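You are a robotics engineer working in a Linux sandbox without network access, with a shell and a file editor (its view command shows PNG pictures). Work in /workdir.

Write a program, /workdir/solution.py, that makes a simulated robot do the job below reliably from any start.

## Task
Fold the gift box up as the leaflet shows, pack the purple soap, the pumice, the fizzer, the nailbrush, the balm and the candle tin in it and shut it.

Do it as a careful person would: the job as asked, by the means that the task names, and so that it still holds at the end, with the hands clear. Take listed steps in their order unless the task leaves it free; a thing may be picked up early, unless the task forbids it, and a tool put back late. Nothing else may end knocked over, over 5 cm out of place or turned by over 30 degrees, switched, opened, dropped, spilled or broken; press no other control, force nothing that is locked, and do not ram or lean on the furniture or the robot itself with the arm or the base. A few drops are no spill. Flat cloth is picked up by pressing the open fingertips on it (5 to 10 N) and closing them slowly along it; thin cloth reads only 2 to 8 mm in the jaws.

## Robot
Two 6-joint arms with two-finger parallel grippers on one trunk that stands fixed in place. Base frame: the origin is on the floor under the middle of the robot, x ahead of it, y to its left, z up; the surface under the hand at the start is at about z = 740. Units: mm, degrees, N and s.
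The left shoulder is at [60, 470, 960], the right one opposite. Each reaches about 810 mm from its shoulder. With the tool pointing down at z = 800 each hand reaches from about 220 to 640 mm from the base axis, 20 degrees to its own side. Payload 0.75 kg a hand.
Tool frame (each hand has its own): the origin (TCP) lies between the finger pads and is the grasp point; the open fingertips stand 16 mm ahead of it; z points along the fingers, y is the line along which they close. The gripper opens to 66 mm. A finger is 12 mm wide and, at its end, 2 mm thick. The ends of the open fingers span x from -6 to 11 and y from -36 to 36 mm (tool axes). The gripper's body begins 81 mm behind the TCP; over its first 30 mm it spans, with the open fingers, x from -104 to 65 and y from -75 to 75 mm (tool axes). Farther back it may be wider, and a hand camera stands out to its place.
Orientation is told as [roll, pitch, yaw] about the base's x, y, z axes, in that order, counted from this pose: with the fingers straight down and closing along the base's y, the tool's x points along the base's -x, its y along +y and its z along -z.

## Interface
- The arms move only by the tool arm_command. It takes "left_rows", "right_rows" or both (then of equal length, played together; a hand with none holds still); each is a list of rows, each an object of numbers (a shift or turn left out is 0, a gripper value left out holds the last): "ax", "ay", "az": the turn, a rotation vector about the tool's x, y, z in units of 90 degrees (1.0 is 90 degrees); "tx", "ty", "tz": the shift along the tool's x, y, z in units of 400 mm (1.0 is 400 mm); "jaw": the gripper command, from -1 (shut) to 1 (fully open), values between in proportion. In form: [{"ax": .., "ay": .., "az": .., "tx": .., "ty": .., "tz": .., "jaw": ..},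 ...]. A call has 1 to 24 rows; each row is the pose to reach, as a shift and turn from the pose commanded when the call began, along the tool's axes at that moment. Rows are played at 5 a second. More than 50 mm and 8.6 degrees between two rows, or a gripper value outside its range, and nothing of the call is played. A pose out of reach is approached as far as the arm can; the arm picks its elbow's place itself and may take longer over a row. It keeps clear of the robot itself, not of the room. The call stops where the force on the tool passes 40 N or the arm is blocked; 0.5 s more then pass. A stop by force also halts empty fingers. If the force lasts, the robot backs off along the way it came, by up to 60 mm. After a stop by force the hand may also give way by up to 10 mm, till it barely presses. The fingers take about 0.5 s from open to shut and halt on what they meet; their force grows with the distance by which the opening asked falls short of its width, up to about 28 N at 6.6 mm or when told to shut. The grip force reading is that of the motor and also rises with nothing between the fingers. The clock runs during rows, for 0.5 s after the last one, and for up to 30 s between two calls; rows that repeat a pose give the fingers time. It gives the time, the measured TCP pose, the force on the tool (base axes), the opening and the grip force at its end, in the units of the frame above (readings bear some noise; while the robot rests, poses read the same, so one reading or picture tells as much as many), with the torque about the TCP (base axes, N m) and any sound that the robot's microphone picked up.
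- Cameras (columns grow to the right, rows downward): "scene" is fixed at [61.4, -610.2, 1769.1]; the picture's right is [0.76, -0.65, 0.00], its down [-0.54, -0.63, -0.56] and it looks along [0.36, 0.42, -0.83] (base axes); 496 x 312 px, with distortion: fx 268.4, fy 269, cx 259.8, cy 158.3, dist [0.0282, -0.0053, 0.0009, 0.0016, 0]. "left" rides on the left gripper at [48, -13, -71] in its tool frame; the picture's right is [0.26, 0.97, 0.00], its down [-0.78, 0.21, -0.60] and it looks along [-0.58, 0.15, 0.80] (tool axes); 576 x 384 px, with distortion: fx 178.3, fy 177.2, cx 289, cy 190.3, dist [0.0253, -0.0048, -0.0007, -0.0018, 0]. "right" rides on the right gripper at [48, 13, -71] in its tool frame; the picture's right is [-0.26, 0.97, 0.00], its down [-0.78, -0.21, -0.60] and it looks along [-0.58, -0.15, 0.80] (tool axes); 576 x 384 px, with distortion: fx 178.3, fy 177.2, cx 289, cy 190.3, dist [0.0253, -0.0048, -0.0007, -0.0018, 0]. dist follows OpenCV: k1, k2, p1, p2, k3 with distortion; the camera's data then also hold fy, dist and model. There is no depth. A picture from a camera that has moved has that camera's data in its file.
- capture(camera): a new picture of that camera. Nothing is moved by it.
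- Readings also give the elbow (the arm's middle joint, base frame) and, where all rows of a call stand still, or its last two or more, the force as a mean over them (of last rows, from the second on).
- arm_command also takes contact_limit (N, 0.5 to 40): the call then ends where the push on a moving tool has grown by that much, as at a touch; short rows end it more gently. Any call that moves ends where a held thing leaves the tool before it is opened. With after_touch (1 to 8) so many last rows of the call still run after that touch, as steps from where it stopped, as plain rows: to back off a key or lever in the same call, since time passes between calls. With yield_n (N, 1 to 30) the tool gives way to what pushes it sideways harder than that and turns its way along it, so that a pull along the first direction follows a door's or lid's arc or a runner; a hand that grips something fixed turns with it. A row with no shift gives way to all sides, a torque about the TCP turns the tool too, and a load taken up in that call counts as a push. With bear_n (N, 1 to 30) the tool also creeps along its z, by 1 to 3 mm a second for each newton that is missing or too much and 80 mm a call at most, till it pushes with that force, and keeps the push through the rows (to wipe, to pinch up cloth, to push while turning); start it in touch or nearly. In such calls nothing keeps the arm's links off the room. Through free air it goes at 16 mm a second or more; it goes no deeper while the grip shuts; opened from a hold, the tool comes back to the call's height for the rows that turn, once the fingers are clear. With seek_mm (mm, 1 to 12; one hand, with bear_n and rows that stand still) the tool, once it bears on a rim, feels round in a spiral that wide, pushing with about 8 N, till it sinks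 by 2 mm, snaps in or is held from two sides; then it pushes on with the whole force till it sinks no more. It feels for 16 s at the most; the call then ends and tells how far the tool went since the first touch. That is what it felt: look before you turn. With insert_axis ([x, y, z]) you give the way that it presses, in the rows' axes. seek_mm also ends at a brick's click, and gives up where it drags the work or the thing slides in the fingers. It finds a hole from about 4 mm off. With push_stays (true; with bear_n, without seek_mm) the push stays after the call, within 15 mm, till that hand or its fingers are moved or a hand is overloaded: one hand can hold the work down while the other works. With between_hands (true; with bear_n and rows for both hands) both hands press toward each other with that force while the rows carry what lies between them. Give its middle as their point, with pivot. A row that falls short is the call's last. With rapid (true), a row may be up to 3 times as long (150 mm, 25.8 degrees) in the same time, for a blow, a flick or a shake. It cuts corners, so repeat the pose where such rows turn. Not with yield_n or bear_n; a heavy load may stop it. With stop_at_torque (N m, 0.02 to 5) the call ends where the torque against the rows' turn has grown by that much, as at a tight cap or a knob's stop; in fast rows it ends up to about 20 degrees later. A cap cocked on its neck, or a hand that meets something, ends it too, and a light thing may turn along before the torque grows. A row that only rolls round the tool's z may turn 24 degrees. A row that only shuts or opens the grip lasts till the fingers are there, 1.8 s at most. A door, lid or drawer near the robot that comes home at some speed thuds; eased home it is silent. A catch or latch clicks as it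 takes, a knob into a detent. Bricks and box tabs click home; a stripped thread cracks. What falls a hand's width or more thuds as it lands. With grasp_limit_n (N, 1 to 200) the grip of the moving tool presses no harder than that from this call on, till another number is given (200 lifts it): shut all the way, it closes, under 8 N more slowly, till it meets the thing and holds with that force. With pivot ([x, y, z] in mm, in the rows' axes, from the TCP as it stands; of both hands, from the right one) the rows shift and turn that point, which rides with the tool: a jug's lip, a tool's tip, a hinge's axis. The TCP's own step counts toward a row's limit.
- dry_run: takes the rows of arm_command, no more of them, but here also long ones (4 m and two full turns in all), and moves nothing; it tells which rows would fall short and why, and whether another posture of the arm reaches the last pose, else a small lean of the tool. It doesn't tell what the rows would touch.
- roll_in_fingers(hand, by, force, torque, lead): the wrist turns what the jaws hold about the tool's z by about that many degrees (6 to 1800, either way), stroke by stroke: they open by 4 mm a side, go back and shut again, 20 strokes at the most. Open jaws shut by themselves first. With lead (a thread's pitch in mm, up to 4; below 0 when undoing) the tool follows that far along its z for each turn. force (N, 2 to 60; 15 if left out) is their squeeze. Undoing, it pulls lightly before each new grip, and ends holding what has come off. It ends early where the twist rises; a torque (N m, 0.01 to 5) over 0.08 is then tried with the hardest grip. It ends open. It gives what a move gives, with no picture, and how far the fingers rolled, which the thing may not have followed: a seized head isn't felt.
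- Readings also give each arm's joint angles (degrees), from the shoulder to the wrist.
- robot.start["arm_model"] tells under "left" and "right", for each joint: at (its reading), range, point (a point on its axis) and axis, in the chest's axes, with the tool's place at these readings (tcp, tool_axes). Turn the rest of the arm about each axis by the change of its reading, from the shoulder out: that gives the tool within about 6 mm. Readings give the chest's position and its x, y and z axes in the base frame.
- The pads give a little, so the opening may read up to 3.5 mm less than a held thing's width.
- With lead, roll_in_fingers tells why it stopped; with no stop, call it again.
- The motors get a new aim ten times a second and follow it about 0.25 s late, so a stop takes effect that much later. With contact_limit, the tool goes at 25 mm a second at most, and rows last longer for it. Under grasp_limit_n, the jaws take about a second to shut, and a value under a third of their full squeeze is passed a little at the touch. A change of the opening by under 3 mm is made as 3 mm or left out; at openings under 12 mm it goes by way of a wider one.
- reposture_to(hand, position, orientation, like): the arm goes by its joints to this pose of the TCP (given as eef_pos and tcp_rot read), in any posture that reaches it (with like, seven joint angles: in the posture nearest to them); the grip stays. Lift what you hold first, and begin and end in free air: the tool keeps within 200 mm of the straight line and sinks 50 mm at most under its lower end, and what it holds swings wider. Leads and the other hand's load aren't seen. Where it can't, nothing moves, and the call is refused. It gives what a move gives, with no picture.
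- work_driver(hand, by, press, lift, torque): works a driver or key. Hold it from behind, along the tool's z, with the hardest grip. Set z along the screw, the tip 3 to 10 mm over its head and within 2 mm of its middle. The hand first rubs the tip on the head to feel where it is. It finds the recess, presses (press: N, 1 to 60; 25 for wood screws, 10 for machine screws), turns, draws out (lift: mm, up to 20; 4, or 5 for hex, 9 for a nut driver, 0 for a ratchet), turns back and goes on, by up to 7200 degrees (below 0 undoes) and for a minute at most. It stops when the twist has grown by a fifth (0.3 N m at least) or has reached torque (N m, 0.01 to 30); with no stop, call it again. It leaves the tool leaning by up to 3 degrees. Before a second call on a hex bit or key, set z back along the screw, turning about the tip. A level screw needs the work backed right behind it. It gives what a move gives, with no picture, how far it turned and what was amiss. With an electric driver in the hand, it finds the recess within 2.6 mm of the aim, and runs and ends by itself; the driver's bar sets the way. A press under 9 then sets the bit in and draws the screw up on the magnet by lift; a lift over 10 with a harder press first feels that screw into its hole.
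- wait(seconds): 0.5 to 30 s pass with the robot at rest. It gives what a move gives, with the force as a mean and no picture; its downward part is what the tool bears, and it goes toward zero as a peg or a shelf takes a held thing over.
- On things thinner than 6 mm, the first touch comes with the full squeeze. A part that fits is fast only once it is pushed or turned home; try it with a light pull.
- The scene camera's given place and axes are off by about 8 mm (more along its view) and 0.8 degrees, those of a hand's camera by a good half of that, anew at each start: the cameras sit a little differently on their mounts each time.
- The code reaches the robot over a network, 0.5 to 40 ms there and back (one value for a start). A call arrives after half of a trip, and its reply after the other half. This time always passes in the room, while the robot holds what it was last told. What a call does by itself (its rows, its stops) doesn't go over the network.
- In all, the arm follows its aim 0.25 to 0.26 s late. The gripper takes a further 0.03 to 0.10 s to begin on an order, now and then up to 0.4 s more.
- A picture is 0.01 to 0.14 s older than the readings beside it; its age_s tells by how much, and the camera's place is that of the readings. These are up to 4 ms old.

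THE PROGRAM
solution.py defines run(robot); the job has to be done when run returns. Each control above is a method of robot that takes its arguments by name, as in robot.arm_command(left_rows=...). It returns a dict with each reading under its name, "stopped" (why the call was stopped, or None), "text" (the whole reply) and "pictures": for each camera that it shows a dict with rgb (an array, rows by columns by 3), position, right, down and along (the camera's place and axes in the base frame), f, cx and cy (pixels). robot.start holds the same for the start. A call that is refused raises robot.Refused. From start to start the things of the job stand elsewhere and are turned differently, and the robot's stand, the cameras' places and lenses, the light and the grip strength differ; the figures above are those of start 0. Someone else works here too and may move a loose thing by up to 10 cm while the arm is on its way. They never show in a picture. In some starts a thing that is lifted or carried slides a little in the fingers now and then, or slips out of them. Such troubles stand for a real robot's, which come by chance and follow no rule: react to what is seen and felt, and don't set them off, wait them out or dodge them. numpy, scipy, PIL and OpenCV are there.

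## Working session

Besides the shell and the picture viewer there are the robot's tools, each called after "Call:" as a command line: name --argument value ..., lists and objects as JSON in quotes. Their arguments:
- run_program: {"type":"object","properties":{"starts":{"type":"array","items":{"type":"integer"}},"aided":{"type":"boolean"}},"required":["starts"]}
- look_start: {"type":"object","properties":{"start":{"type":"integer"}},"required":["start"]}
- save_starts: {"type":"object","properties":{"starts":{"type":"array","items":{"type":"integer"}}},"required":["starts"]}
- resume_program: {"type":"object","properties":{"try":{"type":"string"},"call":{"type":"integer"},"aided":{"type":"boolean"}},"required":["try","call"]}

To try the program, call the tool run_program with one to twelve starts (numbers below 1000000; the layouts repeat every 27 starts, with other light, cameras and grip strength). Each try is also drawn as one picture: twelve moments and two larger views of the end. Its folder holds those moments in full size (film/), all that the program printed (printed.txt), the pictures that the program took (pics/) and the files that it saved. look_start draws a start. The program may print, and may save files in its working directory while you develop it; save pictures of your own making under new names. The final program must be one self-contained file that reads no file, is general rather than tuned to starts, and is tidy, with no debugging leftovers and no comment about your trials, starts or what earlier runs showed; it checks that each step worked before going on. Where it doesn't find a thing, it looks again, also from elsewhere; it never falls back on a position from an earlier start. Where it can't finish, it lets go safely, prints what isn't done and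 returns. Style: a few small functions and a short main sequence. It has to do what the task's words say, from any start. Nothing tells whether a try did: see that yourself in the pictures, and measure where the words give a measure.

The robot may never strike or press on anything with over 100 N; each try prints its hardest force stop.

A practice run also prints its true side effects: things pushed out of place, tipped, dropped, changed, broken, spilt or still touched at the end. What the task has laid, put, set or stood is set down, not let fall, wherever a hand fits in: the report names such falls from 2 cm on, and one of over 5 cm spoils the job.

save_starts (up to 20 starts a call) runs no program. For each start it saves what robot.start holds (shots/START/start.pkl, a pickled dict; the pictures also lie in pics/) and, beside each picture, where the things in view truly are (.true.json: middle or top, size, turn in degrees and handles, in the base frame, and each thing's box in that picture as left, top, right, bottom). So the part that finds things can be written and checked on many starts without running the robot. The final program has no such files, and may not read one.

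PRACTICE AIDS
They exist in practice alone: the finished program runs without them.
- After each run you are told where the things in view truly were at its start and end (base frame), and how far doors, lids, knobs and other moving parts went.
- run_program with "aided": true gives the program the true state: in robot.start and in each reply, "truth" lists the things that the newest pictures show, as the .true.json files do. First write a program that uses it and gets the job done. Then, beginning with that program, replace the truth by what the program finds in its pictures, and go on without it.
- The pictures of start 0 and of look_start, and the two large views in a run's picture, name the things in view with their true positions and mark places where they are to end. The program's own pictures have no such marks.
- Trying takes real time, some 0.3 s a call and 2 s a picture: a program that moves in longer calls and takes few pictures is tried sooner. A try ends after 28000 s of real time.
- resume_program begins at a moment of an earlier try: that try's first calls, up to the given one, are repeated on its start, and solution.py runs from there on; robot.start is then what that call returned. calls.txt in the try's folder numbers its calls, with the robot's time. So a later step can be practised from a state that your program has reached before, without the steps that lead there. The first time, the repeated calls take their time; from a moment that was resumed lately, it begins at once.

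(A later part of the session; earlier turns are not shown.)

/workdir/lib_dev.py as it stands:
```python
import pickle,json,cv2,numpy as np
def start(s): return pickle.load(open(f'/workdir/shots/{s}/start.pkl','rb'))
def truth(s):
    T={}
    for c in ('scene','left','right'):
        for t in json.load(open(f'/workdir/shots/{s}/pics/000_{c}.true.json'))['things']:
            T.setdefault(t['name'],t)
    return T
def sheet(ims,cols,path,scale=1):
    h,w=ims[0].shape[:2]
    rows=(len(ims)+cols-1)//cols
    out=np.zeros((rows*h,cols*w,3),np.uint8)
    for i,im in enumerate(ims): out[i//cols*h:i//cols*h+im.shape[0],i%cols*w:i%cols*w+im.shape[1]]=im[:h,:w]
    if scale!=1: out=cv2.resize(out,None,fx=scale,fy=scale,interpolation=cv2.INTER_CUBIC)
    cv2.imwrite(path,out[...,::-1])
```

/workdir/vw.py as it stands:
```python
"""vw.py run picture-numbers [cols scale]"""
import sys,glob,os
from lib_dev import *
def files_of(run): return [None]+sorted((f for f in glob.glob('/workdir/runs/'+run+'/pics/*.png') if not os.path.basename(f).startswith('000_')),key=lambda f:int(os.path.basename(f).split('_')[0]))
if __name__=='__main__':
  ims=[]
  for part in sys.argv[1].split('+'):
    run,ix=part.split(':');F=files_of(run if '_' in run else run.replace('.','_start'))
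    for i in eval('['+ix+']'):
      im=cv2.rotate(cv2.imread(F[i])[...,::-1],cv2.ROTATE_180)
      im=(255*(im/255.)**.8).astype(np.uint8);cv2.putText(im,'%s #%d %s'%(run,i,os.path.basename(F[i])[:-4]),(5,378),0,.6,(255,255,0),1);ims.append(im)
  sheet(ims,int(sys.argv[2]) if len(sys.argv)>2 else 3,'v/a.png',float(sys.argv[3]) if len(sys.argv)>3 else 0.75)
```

View /workdir/v/a.png

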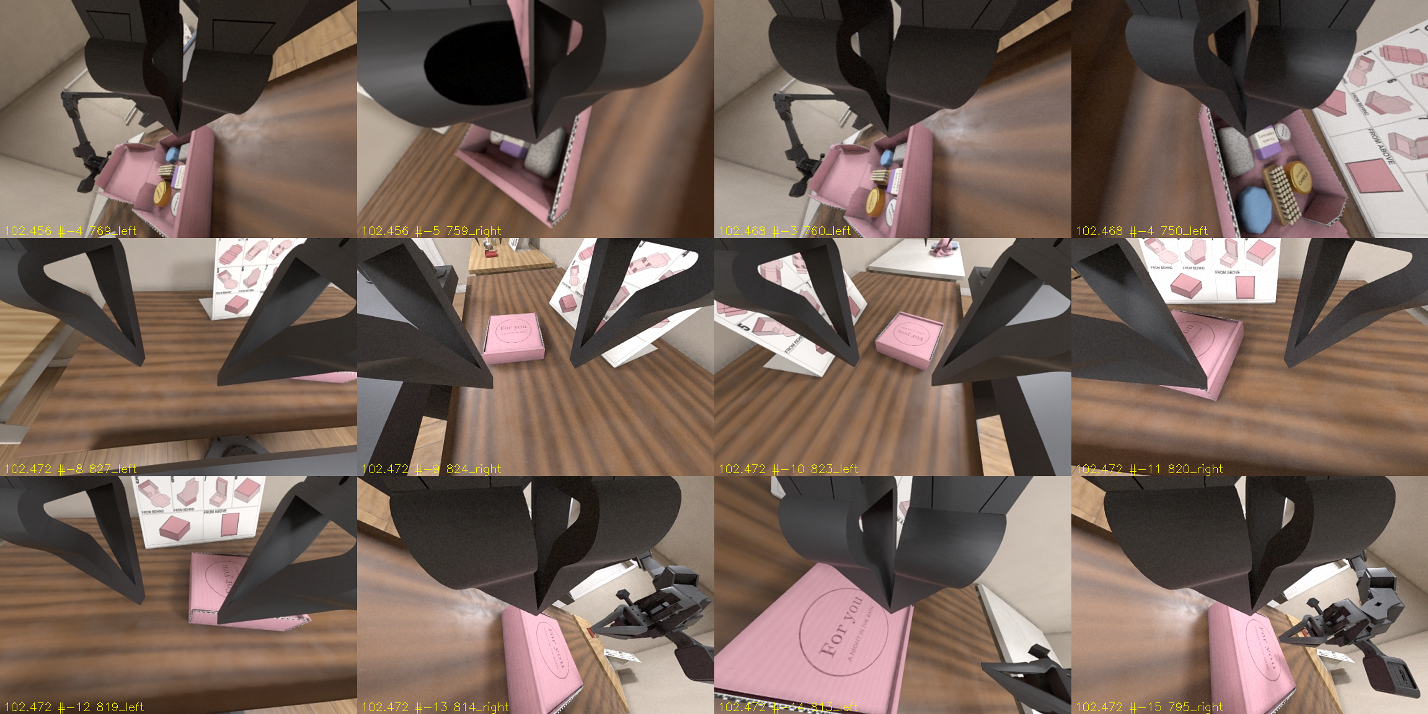

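```bash
cd /workdir; python3 vw.py 102.472:116,117,118,119,120,121 3 0.75; tail -12 solution.py; grep -nE "open\(|pickle|truth|start [0-9]" solution.py | head
```

```text
STEPS = [Job.survey, clear_table, fold_sides, fold_front, fold_lid, pack_things, shut_box]


def run(robot):
    job = Job(robot)
    for k, step in enumerate(STEPS):
        if all(attempt(job, lambda: step(job)) for _ in range(2)):
            print("Not done:", ", ".join(left.__name__.replace("_", " ") for left in STEPS[k:]))
            break
    attempt(job, job.rig.travel)
```

View /workdir/v/a.png

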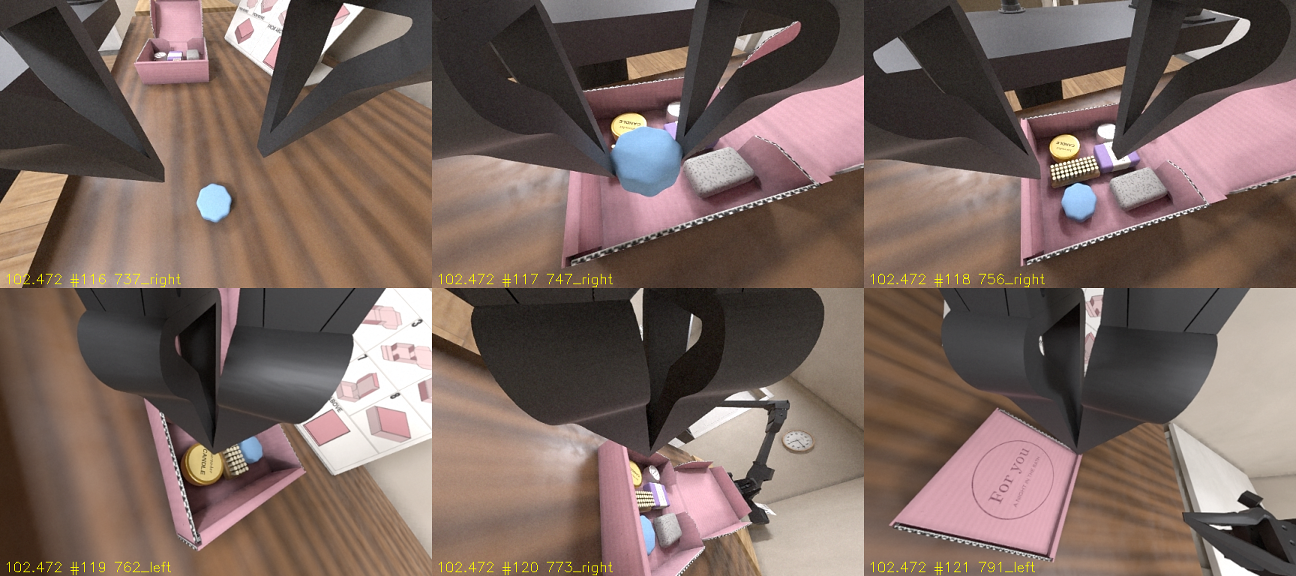

